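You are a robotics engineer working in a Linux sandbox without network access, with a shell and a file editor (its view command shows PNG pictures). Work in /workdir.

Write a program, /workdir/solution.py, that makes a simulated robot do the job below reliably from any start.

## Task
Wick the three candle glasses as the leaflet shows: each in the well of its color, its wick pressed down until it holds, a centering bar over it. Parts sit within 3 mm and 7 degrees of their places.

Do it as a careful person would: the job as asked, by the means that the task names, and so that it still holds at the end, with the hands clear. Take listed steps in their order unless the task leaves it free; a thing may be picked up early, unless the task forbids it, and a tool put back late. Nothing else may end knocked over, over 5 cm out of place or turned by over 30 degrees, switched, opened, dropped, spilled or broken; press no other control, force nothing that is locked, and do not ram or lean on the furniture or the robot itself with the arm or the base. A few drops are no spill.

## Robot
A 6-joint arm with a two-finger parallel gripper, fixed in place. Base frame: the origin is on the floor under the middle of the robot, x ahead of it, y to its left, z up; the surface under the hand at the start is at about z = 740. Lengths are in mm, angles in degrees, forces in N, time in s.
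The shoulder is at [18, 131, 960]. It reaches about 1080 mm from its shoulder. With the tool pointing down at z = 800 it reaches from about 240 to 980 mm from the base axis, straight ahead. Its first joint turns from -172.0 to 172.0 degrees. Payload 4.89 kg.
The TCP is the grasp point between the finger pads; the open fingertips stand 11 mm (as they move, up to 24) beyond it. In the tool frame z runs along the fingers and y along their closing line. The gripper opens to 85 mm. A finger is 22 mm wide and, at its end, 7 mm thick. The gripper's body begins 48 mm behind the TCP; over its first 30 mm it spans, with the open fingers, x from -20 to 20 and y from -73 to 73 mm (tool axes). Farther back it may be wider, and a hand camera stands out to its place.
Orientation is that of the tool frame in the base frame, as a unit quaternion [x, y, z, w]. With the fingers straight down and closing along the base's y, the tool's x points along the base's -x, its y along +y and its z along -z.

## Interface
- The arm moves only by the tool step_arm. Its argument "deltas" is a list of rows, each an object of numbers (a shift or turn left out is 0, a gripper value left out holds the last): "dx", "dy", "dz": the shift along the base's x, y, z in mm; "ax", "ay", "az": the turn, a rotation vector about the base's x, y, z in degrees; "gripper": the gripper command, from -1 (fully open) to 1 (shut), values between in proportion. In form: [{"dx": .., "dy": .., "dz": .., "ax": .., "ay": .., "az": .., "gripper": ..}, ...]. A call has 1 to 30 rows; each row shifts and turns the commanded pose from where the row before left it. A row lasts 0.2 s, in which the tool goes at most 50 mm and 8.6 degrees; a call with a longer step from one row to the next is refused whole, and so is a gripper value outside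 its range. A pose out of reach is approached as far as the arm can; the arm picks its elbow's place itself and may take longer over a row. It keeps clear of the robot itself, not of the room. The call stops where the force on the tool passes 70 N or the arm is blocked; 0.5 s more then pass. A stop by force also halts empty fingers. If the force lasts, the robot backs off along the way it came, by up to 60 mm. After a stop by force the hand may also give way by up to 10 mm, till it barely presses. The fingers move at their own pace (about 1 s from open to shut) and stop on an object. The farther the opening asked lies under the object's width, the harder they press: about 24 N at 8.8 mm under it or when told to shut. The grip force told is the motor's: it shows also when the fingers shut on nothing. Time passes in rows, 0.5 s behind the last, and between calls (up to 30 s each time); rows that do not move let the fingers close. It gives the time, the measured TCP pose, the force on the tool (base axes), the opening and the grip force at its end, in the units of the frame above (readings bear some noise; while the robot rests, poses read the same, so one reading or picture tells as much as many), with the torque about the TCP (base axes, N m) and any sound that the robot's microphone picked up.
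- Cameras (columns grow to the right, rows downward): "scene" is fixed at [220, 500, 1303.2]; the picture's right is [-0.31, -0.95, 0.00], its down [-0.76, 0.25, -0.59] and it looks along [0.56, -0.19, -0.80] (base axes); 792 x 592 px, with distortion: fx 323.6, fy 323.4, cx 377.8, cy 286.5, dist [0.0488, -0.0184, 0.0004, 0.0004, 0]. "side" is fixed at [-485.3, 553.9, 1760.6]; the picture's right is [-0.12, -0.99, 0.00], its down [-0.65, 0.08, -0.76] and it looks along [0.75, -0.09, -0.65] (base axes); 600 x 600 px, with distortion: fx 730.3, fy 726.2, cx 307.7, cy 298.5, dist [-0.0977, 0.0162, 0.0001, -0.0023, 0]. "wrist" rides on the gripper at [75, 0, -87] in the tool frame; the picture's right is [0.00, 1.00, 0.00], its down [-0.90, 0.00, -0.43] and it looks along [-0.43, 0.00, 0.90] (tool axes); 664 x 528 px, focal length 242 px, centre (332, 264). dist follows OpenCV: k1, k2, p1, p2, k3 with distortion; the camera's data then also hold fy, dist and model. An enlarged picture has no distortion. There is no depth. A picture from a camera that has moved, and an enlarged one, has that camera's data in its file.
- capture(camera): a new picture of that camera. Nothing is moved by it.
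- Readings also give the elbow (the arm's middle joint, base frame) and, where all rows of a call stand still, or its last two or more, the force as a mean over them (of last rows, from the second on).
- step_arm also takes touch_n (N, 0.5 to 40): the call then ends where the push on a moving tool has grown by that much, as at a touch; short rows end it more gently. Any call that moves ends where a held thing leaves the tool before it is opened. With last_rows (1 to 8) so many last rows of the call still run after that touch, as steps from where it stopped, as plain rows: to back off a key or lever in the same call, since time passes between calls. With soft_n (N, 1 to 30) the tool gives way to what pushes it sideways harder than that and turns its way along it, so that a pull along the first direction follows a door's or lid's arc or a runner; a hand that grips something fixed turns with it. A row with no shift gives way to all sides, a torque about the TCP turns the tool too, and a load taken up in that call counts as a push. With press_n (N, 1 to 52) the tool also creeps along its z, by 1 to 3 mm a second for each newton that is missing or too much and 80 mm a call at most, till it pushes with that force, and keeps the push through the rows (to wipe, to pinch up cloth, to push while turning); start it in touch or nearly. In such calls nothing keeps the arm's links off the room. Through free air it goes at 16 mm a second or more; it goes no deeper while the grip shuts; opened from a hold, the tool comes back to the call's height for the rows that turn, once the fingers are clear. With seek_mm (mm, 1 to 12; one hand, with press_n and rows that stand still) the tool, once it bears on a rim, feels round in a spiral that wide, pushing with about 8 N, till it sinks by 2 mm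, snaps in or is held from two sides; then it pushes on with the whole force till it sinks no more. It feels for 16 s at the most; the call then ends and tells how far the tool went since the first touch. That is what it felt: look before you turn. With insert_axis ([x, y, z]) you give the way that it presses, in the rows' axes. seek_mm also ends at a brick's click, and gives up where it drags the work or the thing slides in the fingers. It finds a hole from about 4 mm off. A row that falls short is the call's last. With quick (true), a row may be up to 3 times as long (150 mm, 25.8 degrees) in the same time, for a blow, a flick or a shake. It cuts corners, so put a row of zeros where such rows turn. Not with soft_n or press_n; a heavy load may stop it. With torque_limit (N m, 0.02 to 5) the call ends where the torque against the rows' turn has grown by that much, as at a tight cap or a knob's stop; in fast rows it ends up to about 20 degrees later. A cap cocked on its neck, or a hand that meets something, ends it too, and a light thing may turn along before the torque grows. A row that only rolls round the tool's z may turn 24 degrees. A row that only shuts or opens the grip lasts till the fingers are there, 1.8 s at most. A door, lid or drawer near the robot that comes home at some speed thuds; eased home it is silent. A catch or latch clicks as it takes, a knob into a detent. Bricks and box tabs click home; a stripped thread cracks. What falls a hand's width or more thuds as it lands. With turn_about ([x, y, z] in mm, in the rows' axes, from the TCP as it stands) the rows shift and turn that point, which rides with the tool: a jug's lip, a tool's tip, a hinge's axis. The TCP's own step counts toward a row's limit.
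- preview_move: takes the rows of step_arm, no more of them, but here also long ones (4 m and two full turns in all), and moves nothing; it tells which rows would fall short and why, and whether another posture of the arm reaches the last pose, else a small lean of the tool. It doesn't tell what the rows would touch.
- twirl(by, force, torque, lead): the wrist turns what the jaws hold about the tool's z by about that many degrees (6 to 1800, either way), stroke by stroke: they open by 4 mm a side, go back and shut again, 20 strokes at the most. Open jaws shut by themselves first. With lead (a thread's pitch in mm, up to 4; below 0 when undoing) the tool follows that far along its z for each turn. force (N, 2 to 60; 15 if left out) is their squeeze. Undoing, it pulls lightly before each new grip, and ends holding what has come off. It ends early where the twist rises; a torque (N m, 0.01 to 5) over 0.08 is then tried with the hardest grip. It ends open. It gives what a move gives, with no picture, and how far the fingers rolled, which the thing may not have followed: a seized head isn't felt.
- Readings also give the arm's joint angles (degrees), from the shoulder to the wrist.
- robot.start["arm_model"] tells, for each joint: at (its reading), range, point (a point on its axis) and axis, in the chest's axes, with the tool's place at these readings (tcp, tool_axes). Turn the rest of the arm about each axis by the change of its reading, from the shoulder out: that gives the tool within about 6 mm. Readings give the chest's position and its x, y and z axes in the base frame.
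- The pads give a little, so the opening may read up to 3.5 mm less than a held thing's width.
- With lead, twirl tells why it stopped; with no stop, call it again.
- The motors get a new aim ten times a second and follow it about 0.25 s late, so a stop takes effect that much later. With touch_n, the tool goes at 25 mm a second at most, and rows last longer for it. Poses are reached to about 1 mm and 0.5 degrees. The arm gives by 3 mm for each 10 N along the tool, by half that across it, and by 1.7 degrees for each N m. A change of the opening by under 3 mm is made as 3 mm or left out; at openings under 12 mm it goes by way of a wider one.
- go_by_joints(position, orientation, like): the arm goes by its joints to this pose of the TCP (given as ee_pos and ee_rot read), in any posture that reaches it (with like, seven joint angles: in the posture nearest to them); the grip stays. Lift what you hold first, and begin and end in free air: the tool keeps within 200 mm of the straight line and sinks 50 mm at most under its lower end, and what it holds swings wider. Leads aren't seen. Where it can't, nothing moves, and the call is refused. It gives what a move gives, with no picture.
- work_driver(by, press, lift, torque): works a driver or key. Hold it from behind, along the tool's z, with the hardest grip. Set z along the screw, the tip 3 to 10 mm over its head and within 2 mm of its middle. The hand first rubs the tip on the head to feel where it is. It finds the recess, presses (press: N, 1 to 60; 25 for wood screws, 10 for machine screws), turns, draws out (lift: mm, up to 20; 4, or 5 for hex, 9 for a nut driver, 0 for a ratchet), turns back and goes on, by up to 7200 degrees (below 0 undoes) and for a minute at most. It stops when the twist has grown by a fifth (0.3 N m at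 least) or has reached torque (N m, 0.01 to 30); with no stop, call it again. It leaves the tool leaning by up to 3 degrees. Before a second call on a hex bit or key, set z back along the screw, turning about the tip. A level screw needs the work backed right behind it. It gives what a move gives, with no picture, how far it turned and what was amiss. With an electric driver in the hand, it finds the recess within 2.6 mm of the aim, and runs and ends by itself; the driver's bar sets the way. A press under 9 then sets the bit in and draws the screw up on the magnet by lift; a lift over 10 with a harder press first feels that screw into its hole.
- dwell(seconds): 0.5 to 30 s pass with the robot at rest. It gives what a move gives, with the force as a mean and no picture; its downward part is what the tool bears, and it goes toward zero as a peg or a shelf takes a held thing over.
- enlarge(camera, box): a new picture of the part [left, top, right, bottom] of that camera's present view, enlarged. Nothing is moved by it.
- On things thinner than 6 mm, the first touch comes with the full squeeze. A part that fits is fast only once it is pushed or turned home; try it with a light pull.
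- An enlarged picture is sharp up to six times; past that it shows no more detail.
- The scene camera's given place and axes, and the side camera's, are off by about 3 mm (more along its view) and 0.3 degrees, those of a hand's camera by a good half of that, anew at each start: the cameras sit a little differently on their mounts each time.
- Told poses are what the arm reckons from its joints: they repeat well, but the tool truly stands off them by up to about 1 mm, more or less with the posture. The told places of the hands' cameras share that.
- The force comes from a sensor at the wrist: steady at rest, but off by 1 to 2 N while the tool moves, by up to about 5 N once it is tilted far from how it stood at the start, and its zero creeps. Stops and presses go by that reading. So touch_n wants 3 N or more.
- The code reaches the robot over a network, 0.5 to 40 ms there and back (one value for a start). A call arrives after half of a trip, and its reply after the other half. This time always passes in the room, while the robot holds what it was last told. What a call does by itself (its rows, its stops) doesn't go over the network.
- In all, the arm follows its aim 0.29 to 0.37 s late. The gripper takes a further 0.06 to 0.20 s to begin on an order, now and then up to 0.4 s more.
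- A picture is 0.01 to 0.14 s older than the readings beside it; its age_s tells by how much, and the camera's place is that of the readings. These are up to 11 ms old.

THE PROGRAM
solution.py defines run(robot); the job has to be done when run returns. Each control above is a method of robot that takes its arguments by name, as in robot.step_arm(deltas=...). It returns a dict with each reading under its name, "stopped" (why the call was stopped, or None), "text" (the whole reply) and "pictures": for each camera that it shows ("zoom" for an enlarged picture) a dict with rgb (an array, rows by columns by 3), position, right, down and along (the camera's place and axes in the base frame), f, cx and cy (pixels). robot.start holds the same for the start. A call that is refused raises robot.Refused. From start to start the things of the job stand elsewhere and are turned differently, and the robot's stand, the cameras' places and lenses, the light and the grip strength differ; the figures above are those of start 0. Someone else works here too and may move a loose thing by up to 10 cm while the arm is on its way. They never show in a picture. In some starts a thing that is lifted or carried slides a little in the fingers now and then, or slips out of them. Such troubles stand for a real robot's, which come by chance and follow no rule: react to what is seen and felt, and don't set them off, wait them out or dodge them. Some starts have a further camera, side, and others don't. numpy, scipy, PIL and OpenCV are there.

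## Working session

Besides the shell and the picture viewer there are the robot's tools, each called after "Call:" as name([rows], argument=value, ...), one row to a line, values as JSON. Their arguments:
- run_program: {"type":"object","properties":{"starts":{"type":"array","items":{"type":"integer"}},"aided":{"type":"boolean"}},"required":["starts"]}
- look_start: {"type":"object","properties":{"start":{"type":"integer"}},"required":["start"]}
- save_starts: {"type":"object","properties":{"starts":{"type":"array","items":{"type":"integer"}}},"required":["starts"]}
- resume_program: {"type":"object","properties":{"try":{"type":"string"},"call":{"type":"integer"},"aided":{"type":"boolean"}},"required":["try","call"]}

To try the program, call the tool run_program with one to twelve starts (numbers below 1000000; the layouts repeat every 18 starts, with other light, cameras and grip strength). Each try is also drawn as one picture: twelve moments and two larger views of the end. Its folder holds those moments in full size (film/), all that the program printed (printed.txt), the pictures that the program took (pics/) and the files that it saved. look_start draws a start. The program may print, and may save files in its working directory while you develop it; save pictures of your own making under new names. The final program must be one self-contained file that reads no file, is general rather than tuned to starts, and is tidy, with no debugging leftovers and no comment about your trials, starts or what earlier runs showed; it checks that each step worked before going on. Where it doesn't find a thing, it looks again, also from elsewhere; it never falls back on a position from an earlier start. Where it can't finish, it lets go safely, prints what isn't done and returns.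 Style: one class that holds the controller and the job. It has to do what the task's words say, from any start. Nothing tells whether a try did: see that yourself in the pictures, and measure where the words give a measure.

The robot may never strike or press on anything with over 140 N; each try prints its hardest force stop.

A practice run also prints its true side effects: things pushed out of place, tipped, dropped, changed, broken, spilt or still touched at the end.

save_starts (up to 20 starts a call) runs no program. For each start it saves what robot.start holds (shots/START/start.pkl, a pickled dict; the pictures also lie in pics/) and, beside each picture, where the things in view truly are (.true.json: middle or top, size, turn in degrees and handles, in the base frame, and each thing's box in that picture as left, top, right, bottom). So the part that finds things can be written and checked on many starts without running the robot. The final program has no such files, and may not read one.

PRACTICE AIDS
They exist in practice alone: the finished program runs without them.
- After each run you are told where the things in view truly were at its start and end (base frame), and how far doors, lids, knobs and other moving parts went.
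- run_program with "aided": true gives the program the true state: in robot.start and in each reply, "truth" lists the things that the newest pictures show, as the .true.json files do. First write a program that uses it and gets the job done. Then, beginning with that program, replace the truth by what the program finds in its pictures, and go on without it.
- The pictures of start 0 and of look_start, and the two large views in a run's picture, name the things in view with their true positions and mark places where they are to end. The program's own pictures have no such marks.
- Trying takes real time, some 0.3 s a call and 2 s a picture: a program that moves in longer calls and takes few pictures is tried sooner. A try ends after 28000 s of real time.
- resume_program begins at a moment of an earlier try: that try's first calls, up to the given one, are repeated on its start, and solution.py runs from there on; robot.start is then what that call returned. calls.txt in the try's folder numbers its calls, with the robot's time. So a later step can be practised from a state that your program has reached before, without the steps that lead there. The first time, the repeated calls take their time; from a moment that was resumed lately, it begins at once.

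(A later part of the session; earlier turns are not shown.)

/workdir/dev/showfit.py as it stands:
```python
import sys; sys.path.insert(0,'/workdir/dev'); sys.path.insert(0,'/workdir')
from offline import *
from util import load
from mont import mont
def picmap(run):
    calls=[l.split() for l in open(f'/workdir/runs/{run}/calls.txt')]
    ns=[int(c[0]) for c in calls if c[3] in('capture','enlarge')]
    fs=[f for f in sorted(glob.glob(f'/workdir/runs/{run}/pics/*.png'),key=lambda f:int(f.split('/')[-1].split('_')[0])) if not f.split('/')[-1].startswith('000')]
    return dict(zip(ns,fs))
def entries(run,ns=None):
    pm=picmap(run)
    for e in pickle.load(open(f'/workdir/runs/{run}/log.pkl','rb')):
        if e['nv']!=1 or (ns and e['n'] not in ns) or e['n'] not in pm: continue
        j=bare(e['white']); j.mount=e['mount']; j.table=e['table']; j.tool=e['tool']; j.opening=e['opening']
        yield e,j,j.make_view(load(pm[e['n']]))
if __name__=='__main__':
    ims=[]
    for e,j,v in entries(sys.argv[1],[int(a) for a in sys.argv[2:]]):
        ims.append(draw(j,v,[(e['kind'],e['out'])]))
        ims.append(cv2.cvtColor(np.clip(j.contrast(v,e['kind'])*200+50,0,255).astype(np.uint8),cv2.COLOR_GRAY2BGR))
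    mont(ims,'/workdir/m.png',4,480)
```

```bash
cd /workdir && for f in src/p*.py; do echo "== $f: first: $(head -1 $f | cut -c1-60) | last: $(tail -1 $f | cut -c1-60)"; done; grep -n -B2 "# -----" solution.py | grep -v "^--$" | awk 'length>0' | head -50; awk 'length>110' solution.py | wc -l; awk '{ if (length>m) m=length } END {print m}' solution.py; python3 -m pyflakes solution.py 2>&1 | head
```

```text
== src/p0_head.py: first: """Wick three candle glasses: glasses into their wells, wick | last: 
== src/p1_job.py: first:     # ------------------------------------------------------ | last:         self.shift(thing, pose)
== src/p2_geom.py: first:     # ------------------------------------------------------ | last: 
== src/p3_see.py: first:     # ------------------------------------------------------ | last:         return fits[int(np.argmax(fine))]
== src/p4_move.py: first:     # ------------------------------------------------------ | last: 
== src/p5_boxes.py: first:     @staticmethod | last:         return np.concatenate([boxes, np.sort(boxes * (1, -1
== src/p9_tail.py: first:  | last:     CandleWicker(robot).run()
67-        self.take_white(first)
68-
69:    # ------------------------------------------------------------------ the job
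160-        return steps
161-
162:    # ------------------------------------------------------------------ handling
254-        self.move(self.raised(self.aim, max(self.table + height - self.aim[2, 3], 0)))
255-
256:    # ------------------------------------------------------------------ where things are
451-            raise RuntimeError("it is not where it was")
452-        self.shift(thing, pose)
453:    # ------------------------------------------------------------------ geometry
567-        return np.c_[x[shell], y[shell], z[shell]]
568-
569:    # ------------------------------------------------------------------ pictures
657-        return view.colours
658-
659:    # ------------------------------------------------------------------ coarse search
856-        return max(fits, key=lambda fit: scores(fine, fit[0][None])[0] + fit[1] / 4)
857-
858:    # ------------------------------------------------------------------ fitting outlines
1049-        fine[0] += 0.06
1050-        return fits[int(np.argmax(fine))]
1051:    # ------------------------------------------------------------------ planning
1295-            raise RuntimeError("the arm was stopped on its way")
1296-
1297:    # ------------------------------------------------------------------ moving
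0
110
python3.13: No module named pyflakes
```

```bash
cd /workdir && echo "" >> src/p1_job.py && echo "" >> src/p3_see.py && ./mk.sh final && python3 - <<'E'
import ast,re
s=open('solution.py').read()
t=ast.parse(s)
cls=[n for n in t.body if isinstance(n,ast.ClassDef)][0]
names=[n.name for n in cls.body if isinstance(n,ast.FunctionDef)]
for n in names:
    if len(re.findall(r'\b'+n+r'\b',s))<2: print('unused method',n)
for n in cls.body:
    if isinstance(n,ast.Assign):
        for x in ast.walk(n.targets[0]):
            if isinstance(x,ast.Name) and len(re.findall(r'\b'+x.id+r'\b',s))<2: print('unused const',x.id)
for a in set(re.findall(r'self\.(\w+)',s)):
    if len(re.findall(r'\b'+a+r'\b',s))<2: print('once',a)
for imp in ('re.','suppress','permutations','product','SimpleNamespace','ndimage','least_squares','Rotation'):
    print(imp,s.count(imp))
E
cp solution.py final_v1.py; cp -r src src_v5
```

```text
unused method __init__
re. 5
suppress 2
permutations 2
product 4
SimpleNamespace 6
ndimage 5
least_squares 2
Rotation 7
```

Call:
run_program(starts=[1008,1009,1010,1011,1012,1013,1014,1015,1016])

```text
start 1008: the program ran to its end; ended at 735 s after 425 calls; force stops 0; side effects: none; picture: runs/034_start1008/film.png
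truly, at the start (base frame, mm): yellow candle glass middle [329.0, 716.0, 773.0], turned 140.0 degrees; green candle glass middle [611.0, 672.0, 773.0], turned -148.0 degrees; blue candle glass middle [546.0, 777.0, 773.0], turned -178.0 degrees; centering bar middle [421.0, 625.0, 747.0], turned -30.0 degrees; centering bar middle [531.0, 289.0, 747.0], turned -51.0 degrees; centering bar middle [927.0, 460.0, 747.0], turned -167.0 degrees; candle wick middle [777.0, 408.0, 801.0], turned -73.0 degrees; candle wick middle [795.0, 351.0, 801.0], turned -73.0 degrees; candle wick middle [813.0, 294.0, 801.0], turned -73.0 degrees
truly, at the end (base frame, mm): yellow candle glass middle [516.0, 657.0, 781.0], turned 125.0 degrees; green candle glass middle [587.0, 587.0, 781.0], turned -174.0 degrees; blue candle glass middle [657.0, 516.0, 781.0], turned 139.0 degrees; centering bar middle [516.0, 658.0, 817.0], turned -45.0 degrees; centering bar middle [587.0, 587.0, 817.0], turned -45.0 degrees; centering bar middle [658.0, 516.0, 817.0], turned 134.0 degrees; candle wick middle [516.0, 657.0, 810.0], turned -45.0 degrees; candle wick middle [587.0, 587.0, 810.0], turned -55.0 degrees; candle wick middle [657.0, 516.0, 810.0], turned -41.0 degrees; wicking leaflet middle [793.0, 770.0, 873.0], turned -46.0 degrees; wick stand middle [795.0, 351.0, 749.0], turned -73.0 degrees
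green glass: it is not where it was
All three glasses are wicked.

start 1009: the program ran to its end; ended at 734 s after 425 calls; force stops 0; side effects: none; picture: runs/034_start1009/film.png
truly, at the start (base frame, mm): yellow candle glass middle [337.0, 737.0, 773.0], turned -48.0 degrees; green candle glass middle [401.0, 848.0, 773.0], turned -152.0 degrees; blue candle glass middle [581.0, 634.0, 773.0], turned 145.0 degrees; centering bar middle [604.0, 287.0, 747.0], turned 135.0 degrees; centering bar middle [453.0, 479.0, 747.0], turned 109.0 degrees; centering bar middle [726.0, 513.0, 747.0], turned 150.0 degrees; candle wick middle [775.0, 382.0, 801.0], turned -45.0 degrees; candle wick middle [817.0, 340.0, 801.0], turned -45.0 degrees; candle wick middle [860.0, 298.0, 801.0], turned -45.0 degrees
truly, at the end (base frame, mm): yellow candle glass middle [480.0, 622.0, 781.0], turned -58.0 degrees; green candle glass middle [552.0, 552.0, 781.0], turned 165.0 degrees; blue candle glass middle [622.0, 482.0, 781.0], turned 90.0 degrees; centering bar middle [622.0, 481.0, 817.0], turned 135.0 degrees; centering bar middle [480.0, 622.0, 817.0], turned 136.0 degrees; centering bar middle [551.0, 551.0, 817.0], turned 135.0 degrees; candle wick middle [480.0, 622.0, 810.0], turned -25.0 degrees; candle wick middle [552.0, 552.0, 810.0], turned -32.0 degrees; candle wick middle [622.0, 482.0, 810.0], turned -37.0 degrees; wicking leaflet middle [771.0, 714.0, 873.0], turned -45.0 degrees; wick stand middle [817.0, 340.0, 749.0], turned -45.0 degrees
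All three glasses are wicked.

start 1010: the program ran to its end; ended at 753 s after 441 calls; force stops 0; side effects: none; picture: runs/034_start1010/film.png
truly, at the start (base frame, mm): yellow candle glass middle [666.0, 612.0, 773.0], turned 122.0 degrees; green candle glass middle [418.0, 626.0, 773.0], turned -93.0 degrees; blue candle glass middle [363.0, 726.0, 773.0], turned 92.0 degrees; centering bar middle [637.0, 389.0, 747.0], turned -33.0 degrees; centering bar middle [796.0, 151.0, 747.0], turned -119.0 degrees; centering bar middle [910.0, 526.0, 747.0], turned 35.0 degrees; candle wick middle [794.0, 394.0, 801.0], turned -42.0 degrees; candle wick middle [838.0, 354.0, 801.0], turned -42.0 degrees; candle wick middle [883.0, 314.0, 801.0], turned -42.0 degrees
truly, at the end (base frame, mm): yellow candle glass middle [552.0, 622.0, 781.0], turned 129.0 degrees; green candle glass middle [622.0, 552.0, 781.0], turned -126.0 degrees; blue candle glass middle [692.0, 481.0, 781.0], turned 49.0 degrees; centering bar middle [551.0, 623.0, 817.0], turned -45.0 degrees; centering bar middle [693.0, 481.0, 817.0], turned 135.0 degrees; centering bar middle [622.0, 552.0, 817.0], turned -45.0 degrees; candle wick middle [552.0, 622.0, 810.0], turned -29.0 degrees; candle wick middle [622.0, 552.0, 810.0], turned -32.0 degrees; candle wick middle [692.0, 481.0, 810.0], turned -29.0 degrees; wick stand middle [838.0, 354.0, 749.0], turned -42.0 degrees; wicking leaflet middle [776.0, 743.0, 873.0], turned -44.0 degrees
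All three glasses are wicked.

start 1011: the program ran to its end; ended at 731 s after 408 calls; force stops 0; side effects: none; picture: runs/034_start1011/film.png
truly, at the start (base frame, mm): yellow candle glass middle [403.0, 639.0, 773.0], turned 138.0 degrees; green candle glass middle [372.0, 448.0, 773.0], turned 134.0 degrees; blue candle glass middle [262.0, 613.0, 773.0], turned -3.0 degrees; centering bar middle [475.0, 328.0, 747.0], turned 16.0 degrees; centering bar middle [404.0, 203.0, 747.0], turned 29.0 degrees; centering bar middle [633.0, 153.0, 747.0], turned 141.0 degrees; candle wick middle [639.0, 267.0, 801.0], turned -32.0 degrees; candle wick middle [691.0, 236.0, 801.0], turned -32.0 degrees; candle wick middle [742.0, 204.0, 801.0], turned -32.0 degrees
truly, at the end (base frame, mm): yellow candle glass middle [445.0, 516.0, 781.0], turned 119.0 degrees; green candle glass middle [516.0, 446.0, 781.0], turned 121.0 degrees; blue candle glass middle [586.0, 375.0, 781.0], turned -52.0 degrees; centering bar middle [445.0, 517.0, 817.0], turned -45.0 degrees; centering bar middle [517.0, 446.0, 817.0], turned -45.0 degrees; centering bar middle [587.0, 375.0, 817.0], turned 135.0 degrees; candle wick middle [445.0, 516.0, 810.0], turned 9.0 degrees; candle wick middle [516.0, 446.0, 810.0], turned -2.0 degrees; candle wick middle [586.0, 375.0, 810.0], turned -14.0 degrees; wicking leaflet middle [712.0, 526.0, 873.0], turned -49.0 degrees; wick stand middle [691.0, 236.0, 749.0], turned -32.0 degrees
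All three glasses are wicked.

start 1012: the program ran to its end; ended at 752 s after 442 calls; force stops 0; side effects: none; picture: runs/034_start1012/film.png
truly, at the start (base frame, mm): yellow candle glass middle [416.0, 653.0, 773.0], turned -169.0 degrees; green candle glass middle [342.0, 718.0, 773.0], turned 130.0 degrees; blue candle glass middle [168.0, 653.0, 773.0], turned 171.0 degrees; centering bar middle [320.0, 419.0, 747.0], turned -154.0 degrees; centering bar middle [242.0, 363.0, 747.0], turned 118.0 degrees; centering bar middle [737.0, 505.0, 747.0], turned 112.0 degrees; candle wick middle [527.0, 381.0, 801.0], turned -56.0 degrees; candle wick middle [561.0, 331.0, 801.0], turned -56.0 degrees; candle wick middle [594.0, 282.0, 801.0], turned -56.0 degrees
truly, at the end (base frame, mm): yellow candle glass middle [339.0, 622.0, 781.0], turned 162.0 degrees; green candle glass middle [410.0, 552.0, 781.0], turned 153.0 degrees; blue candle glass middle [481.0, 481.0, 781.0], turned -175.0 degrees; centering bar middle [339.0, 623.0, 817.0], turned 135.0 degrees; centering bar middle [411.0, 552.0, 817.0], turned 134.0 degrees; centering bar middle [482.0, 481.0, 817.0], turned 135.0 degrees; candle wick middle [339.0, 622.0, 810.0], turned -14.0 degrees; candle wick middle [410.0, 552.0, 810.0], turned -25.0 degrees; candle wick middle [481.0, 481.0, 810.0], turned -34.0 degrees; wick stand middle [561.0, 331.0, 749.0], turned -56.0 degrees; wicking leaflet middle [572.0, 755.0, 873.0], turned -43.0 degrees
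All three glasses are wicked.

start 1013: the program ran to its end; ended at 818 s after 454 calls; force stops 0; side effects: none; picture: runs/034_start1013/film.png
truly, at the start (base frame, mm): yellow candle glass middle [579.0, 656.0, 773.0], turned -130.0 degrees; green candle glass middle [394.0, 732.0, 773.0], turned -101.0 degrees; blue candle glass middle [349.0, 604.0, 773.0], turned 98.0 degrees; centering bar middle [423.0, 420.0, 747.0], turned 43.0 degrees; centering bar middle [545.0, 283.0, 747.0], turned -48.0 degrees; centering bar middle [701.0, 252.0, 747.0], turned 81.0 degrees; candle wick middle [765.0, 395.0, 801.0], turned -35.0 degrees; candle wick middle [814.0, 361.0, 801.0], turned -35.0 degrees; candle wick middle [863.0, 326.0, 801.0], turned -35.0 degrees
truly, at the end (base frame, mm): yellow candle glass middle [480.0, 622.0, 781.0], turned -119.0 degrees; green candle glass middle [551.0, 551.0, 781.0], turned -144.0 degrees; blue candle glass middle [623.0, 481.0, 781.0], turned 84.0 degrees; centering bar middle [481.0, 623.0, 817.0], turned 135.0 degrees; centering bar middle [552.0, 552.0, 817.0], turned -45.0 degrees; centering bar middle [623.0, 481.0, 817.0], turned 135.0 degrees; candle wick middle [480.0, 622.0, 810.0], turned -21.0 degrees; candle wick middle [551.0, 551.0, 810.0], turned -27.0 degrees; candle wick middle [623.0, 481.0, 810.0], turned -35.0 degrees; wicking leaflet middle [730.0, 725.0, 873.0], turned -42.0 degrees; wick stand middle [814.0, 361.0, 749.0], turned -35.0 degrees
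yellow bar: the fingers did not close on it
All three glasses are wicked.

start 1014: the program ran to its end; ended at 838 s after 458 calls; force stops 0; side effects: none; picture: runs/034_start1014/film.png
truly, at the start (base frame, mm): yellow candle glass middle [298.0, 900.0, 773.0], turned 18.0 degrees; green candle glass middle [521.0, 641.0, 773.0], turned -135.0 degrees; blue candle glass middle [383.0, 732.0, 773.0], turned -77.0 degrees; centering bar middle [358.0, 538.0, 747.0], turned 112.0 degrees; centering bar middle [786.0, 313.0, 747.0], turned -20.0 degrees; centering bar middle [384.0, 352.0, 747.0], turned -13.0 degrees; candle wick middle [672.0, 512.0, 801.0], turned -66.0 degrees; candle wick middle [697.0, 457.0, 801.0], turned -66.0 degrees; candle wick middle [721.0, 402.0, 801.0], turned -66.0 degrees
truly, at the end (base frame, mm): yellow candle glass middle [446.0, 586.0, 781.0], turned -46.0 degrees; green candle glass middle [516.0, 516.0, 781.0], turned -169.0 degrees; blue candle glass middle [587.0, 445.0, 781.0], turned -117.0 degrees; centering bar middle [447.0, 586.0, 817.0], turned 135.0 degrees; centering bar middle [588.0, 446.0, 817.0], turned -45.0 degrees; centering bar middle [516.0, 517.0, 817.0], turned -45.0 degrees; candle wick middle [446.0, 586.0, 810.0], turned -69.0 degrees; candle wick middle [516.0, 516.0, 810.0], turned -37.0 degrees; candle wick middle [587.0, 445.0, 810.0], turned -82.0 degrees; wick stand middle [697.0, 457.0, 749.0], turned -66.0 degrees; wicking leaflet middle [699.0, 704.0, 873.0], turned -45.0 degrees
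blue bar: it slipped out of the fingers
All three glasses are wicked.

start 1015: the program ran to its end; ended at 976 s after 523 calls; force stops 0; side effects: none; picture: runs/034_start1015/film.png
truly, at the start (base frame, mm): yellow candle glass middle [311.0, 892.0, 773.0], turned -140.0 degrees; green candle glass middle [364.0, 544.0, 773.0], turned -99.0 degrees; blue candle glass middle [321.0, 638.0, 773.0], turned 53.0 degrees; centering bar middle [401.0, 428.0, 747.0], turned 67.0 degrees; centering bar middle [804.0, 324.0, 747.0], turned 46.0 degrees; centering bar middle [531.0, 398.0, 747.0], turned 143.0 degrees; candle wick middle [788.0, 464.0, 801.0], turned -41.0 degrees; candle wick middle [833.0, 424.0, 801.0], turned -41.0 degrees; candle wick middle [878.0, 385.0, 801.0], turned -41.0 degrees
truly, at the end (base frame, mm): yellow candle glass middle [481.0, 623.0, 781.0], turned -163.0 degrees; green candle glass middle [552.0, 552.0, 781.0], turned -127.0 degrees; blue candle glass middle [622.0, 481.0, 781.0], turned 9.0 degrees; centering bar middle [552.0, 552.0, 817.0], turned 135.0 degrees; centering bar middle [622.0, 482.0, 817.0], turned -45.0 degrees; centering bar middle [482.0, 623.0, 817.0], turned 135.0 degrees; candle wick middle [481.0, 623.0, 810.0], turned -24.0 degrees; candle wick middle [552.0, 552.0, 810.0], turned -32.0 degrees; candle wick middle [622.0, 481.0, 810.0], turned -35.0 degrees; wick stand middle [833.0, 424.0, 749.0], turned -41.0 degrees
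yellow wick: it does not show in the hand
blue bar: the fingers did not close on it
All three glasses are wicked.

start 1016: the program ran to its end; ended at 781 s after 446 calls; force stops 0; side effects: none; picture: runs/034_start1016/film.png
truly, at the start (base frame, mm): yellow candle glass middle [405.0, 483.0, 773.0], turned -23.0 degrees; green candle glass middle [411.0, 659.0, 773.0], turned 51.0 degrees; blue candle glass middle [315.0, 339.0, 773.0], turned -84.0 degrees; centering bar middle [505.0, 382.0, 747.0], turned 18.0 degrees; centering bar middle [954.0, 351.0, 747.0], turned -157.0 degrees; centering bar middle [688.0, 346.0, 747.0], turned -167.0 degrees; candle wick middle [734.0, 278.0, 801.0], turned -31.0 degrees; candle wick middle [786.0, 247.0, 801.0], turned -31.0 degrees; candle wick middle [837.0, 216.0, 801.0], turned -31.0 degrees; wick stand middle [786.0, 247.0, 749.0], turned -31.0 degrees
truly, at the end (base frame, mm): yellow candle glass middle [480.0, 552.0, 781.0], turned -43.0 degrees; green candle glass middle [552.0, 481.0, 781.0], turned 8.0 degrees; blue candle glass middle [622.0, 410.0, 781.0], turned -125.0 degrees; centering bar middle [481.0, 552.0, 817.0], turned -45.0 degrees; centering bar middle [622.0, 410.0, 817.0], turned 136.0 degrees; centering bar middle [551.0, 481.0, 817.0], turned 135.0 degrees; candle wick middle [480.0, 552.0, 810.0], turned 13.0 degrees; candle wick middle [552.0, 481.0, 810.0], turned 2.0 degrees; candle wick middle [622.0, 410.0, 810.0], turned 6.0 degrees; wicking leaflet middle [779.0, 590.0, 873.0], turned -45.0 degrees; wick stand middle [786.0, 247.0, 749.0], turned -31.0 degrees
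blue glass: it is not where it was
All three glasses are wicked.
```

View /workdir/runs/034_start1015/film.png

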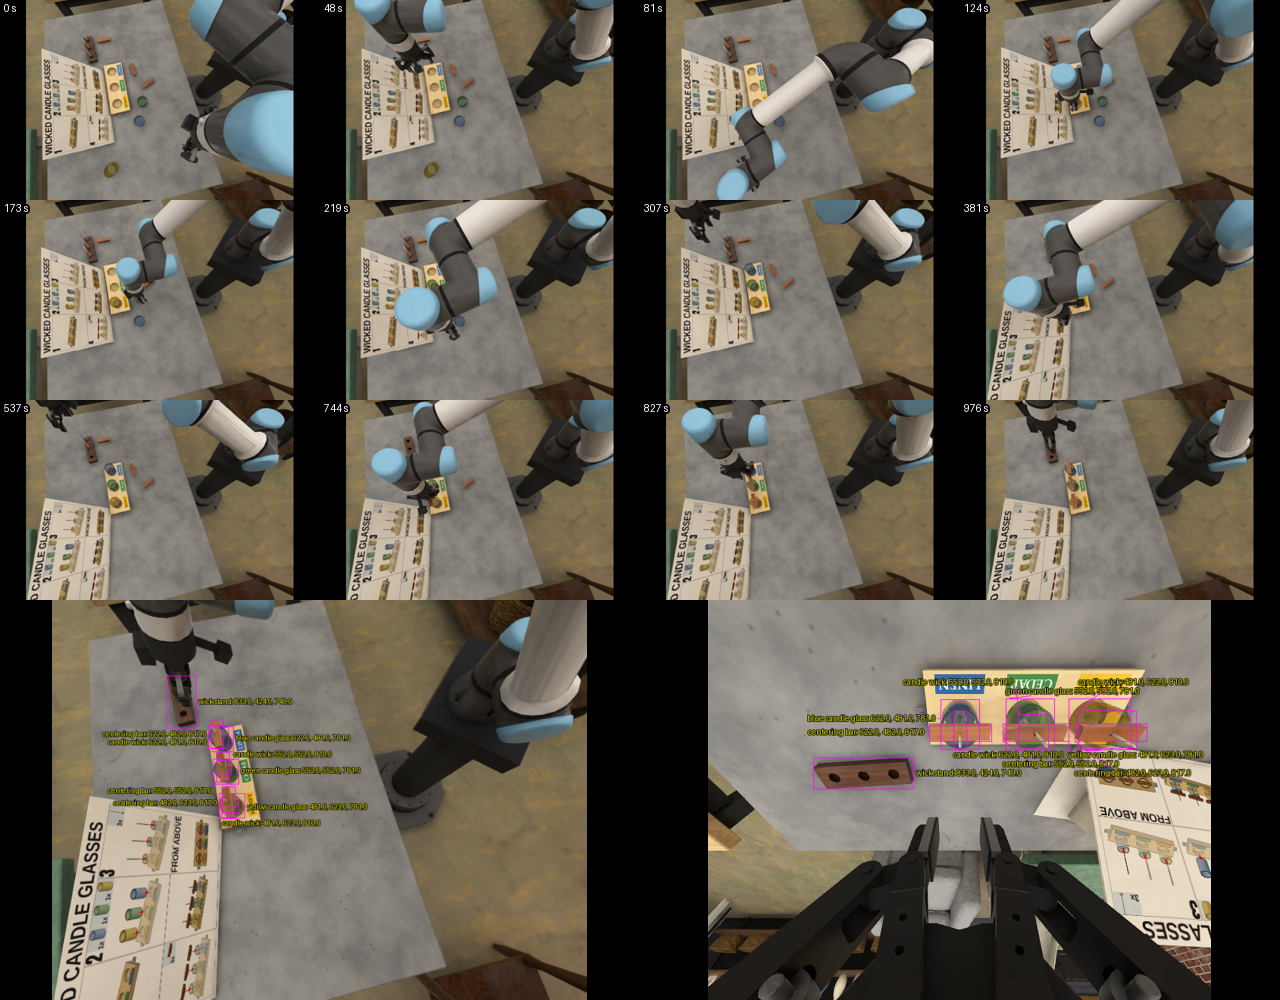

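```bash
cd /workdir && ls runs/034_start1015 runs/034_start1015/film; ls runs/034_start1015/pics | wc -l; cat mont.py; head -c 1500 runs/034_start1015/calls.txt
```

```text
runs/034_start1015:
calls.txt
film
film.png
pics
printed.txt
solution.py

runs/034_start1015/film:
00_0s.png
01_48s.png
02_81s.png
03_124s.png
04_173s.png
05_219s.png
06_307s.png
07_381s.png
08_537s.png
09_744s.png
10_827s.png
11_976s.png
344
import sys,cv2,numpy as np
def mont(files,out,cols=3,w=640):
    ims=[]
    for f in files:
        im=cv2.imread(f) if isinstance(f,str) else f
        im=cv2.resize(im,(w,int(w*im.shape[0]/im.shape[1])),interpolation=cv2.INTER_AREA if im.shape[1]>w else cv2.INTER_CUBIC)
        if isinstance(f,str): cv2.putText(im,f.split('/')[-1][:-4],(3,14),0,0.5,(255,0,255),1)
        ims.append(im)
    h=max(i.shape[0] for i in ims)
    ims=[np.pad(i,((0,h-i.shape[0]),(0,0),(0,0))) for i in ims]
    while len(ims)%cols: ims.append(np.zeros_like(ims[0]))
    cv2.imwrite(out,np.vstack([np.hstack(ims[i:i+cols]) for i in range(0,len(ims),cols)]))
if __name__=='__main__':
    mont(sys.argv[4:],sys.argv[1],int(sys.argv[2]),int(sys.argv[3]))
1 1.6 s step_arm
2 7.2 s step_arm
3 7.2 s capture
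4 14.3 s step_arm
5 14.3 s capture
6 16.8 s step_arm
7 16.8 s capture
8 19.4 s step_arm
9 19.4 s capture
10 36.0 s step_arm
11 36.0 s enlarge
12 41.2 s step_arm
13 41.2 s enlarge
14 41.3 s capture
15 44.5 s step_arm
16 44.5 s enlarge
17 47.7 s step_arm
18 47.7 s enlarge
19 47.7 s capture
20 53.4 s step_arm
21 53.5 s enlarge
22 65.8 s step_arm
23 70.5 s step_arm
24 70.5 s capture
25 73.7 s step_arm
26 73.8 s enlarge
27 75.1 s step_arm
28 76.4 s step_arm
29 77.7 s step_arm
30 81.0 s step_arm
31 82.2 s step_arm
32 83.5 s step_arm
33 85.7 s step_arm
34 87.0 s step_arm
35 87.0 s enlarge
36 90.8 s step_arm
37 90.8 s enlarge
38 94.5 s step_arm
39 94.5 s enlarge
40 98.1 s step_arm
41 98.2 s enlarge
42 101.8 s step_arm
43 101.8 s enlarge
44 105.4 s step_arm
45 105.4 s enlarge
46 109.1 s step_arm
47 109.1 s enlarge
48 112.9 s step_arm
49 112.9 s enlarge
50 116.6 s step_arm
51 116.6 s enlarge
52 120.3 s step_arm
53 120.3 s enlarge
54 123.9 s step_arm
55 123.9 s enlarge
56 126.2 s step_arm
57 126.2 s enlarge
58 128.4 s step_arm
59 129.7 s step_arm
60 131.0 s step_arm
61 132.3 s step_arm
62 134.2 s step_arm
63 135.5 s step_arm
64 136.8 s step_arm
65 138.1 s step_arm
66 139.4 s step_arm
67 140.7 s step_arm
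68 144.9 s step_arm
69 146.0 s step_arm
70 147.1 s step_arm
71 148.6 s step_arm
72 148.6 s enlarge
73 151.6 s step_arm
74 151.6 s capture
75 154.8 s step_arm
76 154.8 s enlarge
77 156.4 s step_arm
78 159.7 s step_arm
79 160.8 s step_arm
8
```

```bash
cd /workdir && rm -f m.png && python3 mont.py m.png 2 792 runs/034_start1015/film/06_307s.png runs/034_start1015/film/07_381s.png runs/034_start1015/film/00_0s.png runs/034_start1015/film/11_976s.png; awk '$2>295 && $2<470' runs/034_start1015/calls.txt | tr '\n' ';'; ls runs/034_start1015/pics | grep png | tr '\n' ' '
```

```text
160 299.5 s step_arm;161 300.6 s step_arm;162 301.9 s step_arm;163 303.4 s step_arm;164 303.4 s enlarge;165 307.2 s step_arm;166 307.2 s capture;167 310.0 s step_arm;168 310.0 s enlarge;169 311.4 s step_arm;170 312.7 s step_arm;171 314.0 s step_arm;172 317.3 s step_arm;173 318.4 s step_arm;174 319.9 s step_arm;175 321.2 s step_arm;176 321.2 s enlarge;177 325.6 s step_arm;178 325.6 s enlarge;179 329.1 s step_arm;180 329.1 s enlarge;181 331.3 s step_arm;182 331.3 s enlarge;183 336.1 s step_arm;184 336.1 s enlarge;185 339.5 s step_arm;186 339.5 s enlarge;187 343.0 s step_arm;188 343.0 s enlarge;189 346.4 s step_arm;190 346.4 s enlarge;191 349.5 s step_arm;192 349.5 s enlarge;193 354.1 s step_arm;194 354.1 s enlarge;195 357.1 s step_arm;196 357.1 s enlarge;197 361.2 s step_arm;198 364.0 s step_arm;199 366.2 s step_arm;200 369.2 s step_arm;201 371.6 s step_arm;202 375.4 s step_arm;203 377.9 s step_arm;204 380.5 s step_arm;205 383.1 s step_arm;206 385.7 s step_arm;207 388.3 s step_arm;208 390.9 s step_arm;209 393.5 s step_arm;210 396.1 s step_arm;211 398.8 s step_arm;212 401.5 s step_arm;213 404.9 s step_arm;214 406.2 s step_arm;215 408.3 s step_arm;216 411.6 s step_arm;217 413.3 s step_arm;218 414.6 s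 step_arm;219 415.8 s step_arm;220 417.3 s step_arm;221 418.4 s step_arm;222 420.4 s step_arm;223 420.4 s capture;224 427.5 s step_arm;225 427.5 s enlarge;226 431.3 s step_arm;227 431.3 s enlarge;228 435.1 s step_arm;229 435.1 s enlarge;230 443.9 s step_arm;231 449.4 s step_arm;232 449.4 s enlarge;233 453.2 s step_arm;234 453.2 s enlarge;235 457.0 s step_arm;236 457.0 s enlarge;237 465.7 s step_arm;238 465.7 s enlarge;239 467.1 s step_arm;240 468.4 s step_arm;241 469.7 s step_arm;000_scene.png 000_side.png 000_wrist.png 004_wrist.png 007_wrist.png 009_wrist.png 012_wrist.png 015_zoom.png 018_zoom.png 019_wrist.png 021_zoom.png 024_zoom.png 025_wrist.png 028_zoom.png 032_wrist.png 035_zoom.png 046_zoom.png 048_zoom.png 051_zoom.png 053_zoom.png 056_zoom.png 058_zoom.png 061_zoom.png 063_zoom.png 066_zoom.png 068_zoom.png 071_zoom.png 073_zoom.png 091_zoom.png 093_wrist.png 096_zoom.png 106_zoom.png 109_zoom.png 111_zoom.png 113_zoom.png 116_zoom.png 118_zoom.png 120_zoom.png 123_zoom.png 125_zoom.png 138_zoom.png 141_wrist.png 143_zoom.png 150_zoom.png 152_zoom.png 154_zoom.png 156_zoom.png 159_zoom.png 161_zoom.png 163_zoom.png 165_zoom.png 168_zoom.png 170_zoom.png 172_zoom.png 174_zoom.png 177_zoom.png 179_zoom.png 195_zoom.png 198_wrist.png 200_zoom.png 208_zoom.png 211_zoom.png 213_zoom.png 215_zoom.png 217_zoom.png 219_zoom.png 222_zoom.png 224_zoom.png 226_zoom.png 228_zoom.png 230_zoom.png 260_wrist.png 263_zoom.png 265_zoom.png 267_zoom.png 270_zoom.png 273_zoom.png 275_zoom.png 277_zoom.png 285_zoom.png 288_zoom.png 290_zoom.png 292_zoom.png 294_zoom.png 296_zoom.png 298_zoom.png 300_zoom.png 303_zoom.png 305_zoom.png 320_wrist.png 322_zoom.png 329_zoom.png 331_zoom.png 333_zoom.png 335_zoom.png 337_zoom.png 340_zoom.png 342_zoom.png 344_zoom.png 346_zoom.png 348_zoom.png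 350_zoom.png 352_zoom.png 354_zoom.png 356_zoom.png 370_wrist.png 372_zoom.png 379_zoom.png 382_zoom.png 384_zoom.png 386_zoom.png 388_zoom.png 390_zoom.png 392_zoom.png 394_zoom.png 396_zoom.png 398_zoom.png 400_zoom.png 403_zoom.png 417_wrist.png 419_zoom.png 427_zoom.png 429_zoom.png 431_zoom.png 433_zoom.png 435_zoom.png 437_zoom.png 439_zoom.png 441_zoom.png 443_zoom.png 445_zoom.png 448_zoom.png 450_zoom.png 459_zoom.png 461_wrist.png 463_zoom.png 470_zoom.png 473_zoom.png 475_zoom.png 477_zoom.png 479_zoom.png 481_zoom.png 483_zoom.png 485_zoom.png 487_zoom.png 498_zoom.png 500_wrist.png 502_zoom.png 513_wrist.png 515_zoom.png 517_zoom.png 519_zoom.png 523_zoom.png 525_zoom.png 527_zoom.png 529_zoom.png 536_zoom.png 538_zoom.png 540_zoom.png 542_zoom.png 544_zoom.png 547_zoom.png 549_zoom.png 551_zoom.png 553_zoom.png 555_zoom.png 557_zoom.png 559_zoom.png 568_zoom.png 570_zoom.png 572_zoom.png 574_zoom.png 
```

View /workdir/m.png

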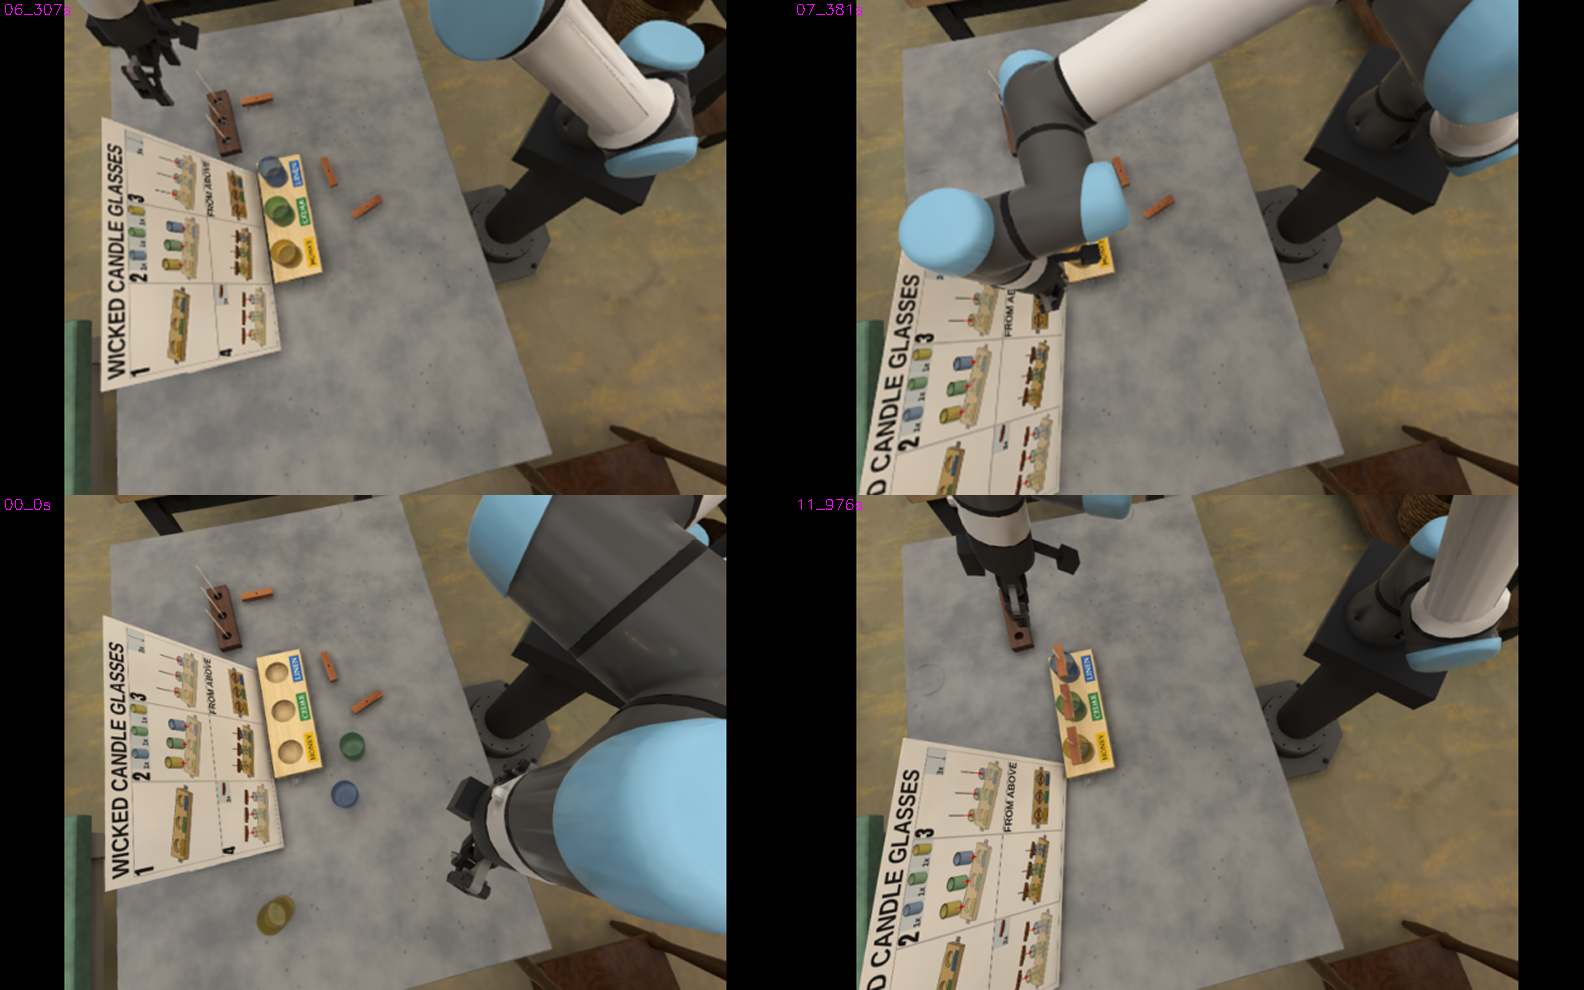

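```bash
cd /workdir && cat dev/t_map.py; ls dev; cat dev/debug.py | head -120; ls runs | wc -l; ls shots | wc -l
```

```text
import sys; sys.path.insert(0,'/workdir/dev')
from showfit import *
for run in sys.argv[1:]:
  for d in sorted(glob.glob('/workdir/runs/'+run+'*')):
    L=pickle.load(open(d+'/log.pkl','rb')); e=[e for e in L if e['dof']==10]
    if not e: continue
    e=e[0]
    fs=[f for f in sorted(glob.glob(d+'/pics/*.png')) if 'scene' not in f and 'side' not in f]
    k=[i for i,f in enumerate(fs) if 'zoom' in f][0]
    j=bare(); j.table_outline=None
    j.take_white(view_of(j,load(fs[0])))
    V=[view_of(j,load(f)) for f in fs[k-3:k]]
    j.tray=j.add('tray',e['out']); j.outline_table(V)
    print(d[-8:],j.white[1])
    for kind in ('leaflet','stand','bar','yellow'):
        S=j.search(V,kind,e['out'],600,5 if kind=='bar' else 3)
        F=[j.fit_on_table(V,kind,p,(16,10,6,3) if kind=='leaflet' else (10,6,3,2)) for _,p in S]
        print('   ',kind,' '.join('%.2f/%.2f%s'%(s[0],f[1],f[0][:2,3].round().astype(int)) for s,f in zip(S,F)))
debug.py
e1.py
e2.py
e3.py
e4.py
e5.py
inject.py
lib.py
offline.py
showex.py
showfit.py
showhand.py
t_col.py
t_dim.py
t_expo.py
t_find.py
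t_g1.py
t_g2.py
t_g3.py
t_hand.py
t_hold.py
t_map.py
t_mem.py
t_p2.py
t_plan.py
t_reach.py
t_rim.py
t_share.py
t_slid.py
t_space.py
t_space2.py
t_stand.py
t_tip.py
t_tray.py
t_v.py
t_wick.py
util.py


import pickle, traceback, time
np.set_printoptions(precision=1, suppress=True, linewidth=200)
class Tap:
    def __init__(s, r): s.r = r; s.start = r.start; s.Refused = r.Refused; s.n = 0; s.truth = r.start.get('truth'); s.t = 0; s.gf = 0
    def __getattr__(s, name):
        def f(**kw):
            out = getattr(s.r, name)(**kw); s.n += 1
            s.t = out.get('time_s', s.t); s.gf = out.get('grip_force', s.gf)
            if out.get('pictures') and 'truth' in out: s.truth = out['truth']; s.watch()
            odd = [l[:70] for l in out['text'].split('\n') if l.split(':')[0] not in ('time_s','ee_pos','ee_rot','ft_force','torque','gripper_width','grip_force','joint angles','elbow','chest position','chest axes','mean force') and not l.startswith('joints allow')] if name not in ('capture','enlarge') else []
            if odd: print('  .' if 'as was asked' in out['text'] and len(odd) == 1 else '  !', s.n, odd, out.get('ee_pos'), out.get('gripper_width'), out.get('ft_force'))
            return out
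        return f
    def watch(s):
        last = s.__dict__.setdefault('last', list(s.start.get('truth') or []))
        for t in s.truth:
            same = [o for o in last if o['name'] == t['name']]
            if not any(np.linalg.norm(np.subtract(t['centre'], o['centre'])) < 1.8 and abs(t['tilt'] - o['tilt']) < 2 for o in same):
                loc = CandleWicker.apply(np.linalg.inv(s.j.tool), t['centre'])
                if same and not (s.j.held and np.linalg.norm(loc) < 80): print('    T', s.n, t['name'].replace('candle ', ''), t['centre'], 'tilt', t['tilt'], 'yaw', t['yaw'])
                last.append(t)
class Dbg(CandleWicker):
    def __init__(s, r):
        s.log = []; r.j = s; s.events = []; super().__init__(r)
    def near(s, kind, pose):
        T = [t for t in (s.robot.truth or []) if kind in t['name'] and not (kind == 'wick' and t['name'] != 'candle wick')]
        if not T: return ''
        h = {'bar': 7, 'wick': 55.5, 'stand': 9}.get(kind, 33); c = s.apply(pose, (0, 0, h))
        t = min(T, key=lambda t: np.linalg.norm(c - t['centre']))
        return 'est-true %s tilt %s yaw %s' % (c - t['centre'], t['tilt'], t['yaw'])
    def rec(s, views, kind, pose, out, q, dof):
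        s.log.append(dict(n=s.robot.n, kind=kind, start=pose, out=out, q=q, tool=s.tool, opening=s.opening, mount=s.mount, table=s.table, white=s.white, truth=s.robot.truth, nv=len(views), dof=dof))
    def fit(s, views, kind, pose, vary, spreads, *a, **k):
        out, q = super().fit(views, kind, pose, vary, spreads, *a, **k)
        if not s.held:
            s.rec(views, kind, pose, out, q, len(spreads))
            if views[0].lens[0, 0] > 250 and a[0][-1] < 2 and len(spreads) != 6:
                print('  f', s.robot.n, kind, len(spreads), 'q %.2f' % q, out[:3, 3], 'moved', out[:3, 3] - pose[:3, 3], s.near(kind, out))
        return out, q
    def fit_in_hand(s, view, kind, start, pushed):
        out, q = super().fit_in_hand(view, kind, start, pushed); s.rec([view], kind, start, out, q, -1)
        d = out[:3, 3] - start[:3, 3]; a = np.linalg.norm(s.turn_between(start, out))
        print('  SLID' if np.linalg.norm(d) > 3 or a > 2.5 else '  h', s.robot.n, kind, 't %.0f q %.2f' % (s.robot.t, q), 'at', out[:3, 3].round(), 'moved', d, '%.1f deg' % a, s.near(kind, out), 'w', s.opening, 'gf', s.robot.gf)
        return out, q
    def find_in_space(s, views, thing, last, radius):
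        P, q = super().find_in_space(views, thing, last, radius)
        print('R', s.robot.n, thing.kind, 'r', radius, 'q %.2f' % q, 'mid', s.apply(P, s.middle(thing.kind)), 'tilt %.0f' % s.tilt(P), s.near(thing.kind, P)); return P, q
    def calibrate(s):
        out = super().calibrate(); print('mount', s.mount[:3, 3], 'table %.2f' % s.table); return out
    def find_layout(s):
        super().find_layout(); print('map', [(t.kind, t.pose[:2, 3].round().astype(int).tolist()) for t in s.things if t.kind != 'wick'])
    def plan_grasp(s, thing, *a, **k):
        g = super().plan_grasp(thing, *a, **k)
        if g: print('G', s.robot.n, 't', s.robot.t, thing.kind, thing.pose[:3, 3], 'lean %.0f roll %.0f open %.0f' % (np.degrees(np.arccos(min(1, -g.tool[2, 2]))), s.posture(g.tool).roll, g.opening))
        return g
    def feel_down(s, push):
        z = s.tool[:3, 3].copy(); super().feel_down(push); print('  p', s.robot.n, 'felt', s.tool[:3, 3] - z)
    def press_down(s, goal, *a, **k):
        n = s.robot.n; out = super().press_down(goal, *a, **k); print('  p', s.robot.n, 'off', s.tool[:3, 3] - goal[:3, 3], 'F', s.force - s.idle_force, 'calls', s.robot.n - n, s.sounds); return out
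def run(robot):
    import contextlib, io
    buf = io.StringIO(); t0 = time.process_time()
    with contextlib.redirect_stdout(buf):
        j = Dbg(Tap(robot))
        try: j.run()
        except Exception: print(traceback.format_exc()[-900:])
    pickle.dump(j.log, open('log.pkl', 'wb')); open('log.txt', 'w').write(buf.getvalue())
    print('cpu %.0f' % (time.process_time() - t0), buf.getvalue().strip().split('\n')[-1][:150])
101
198
```

```bash
cd /workdir && P=runs/034_start1015/pics; rm -f m.png && python3 mont.py m.png 3 600 $P/007_wrist.png $P/009_wrist.png $P/012_wrist.png $P/019_wrist.png $P/025_wrist.png $P/198_wrist.png $P/219_zoom.png $P/226_zoom.png $P/230_zoom.png
```

```text
(no output)
```

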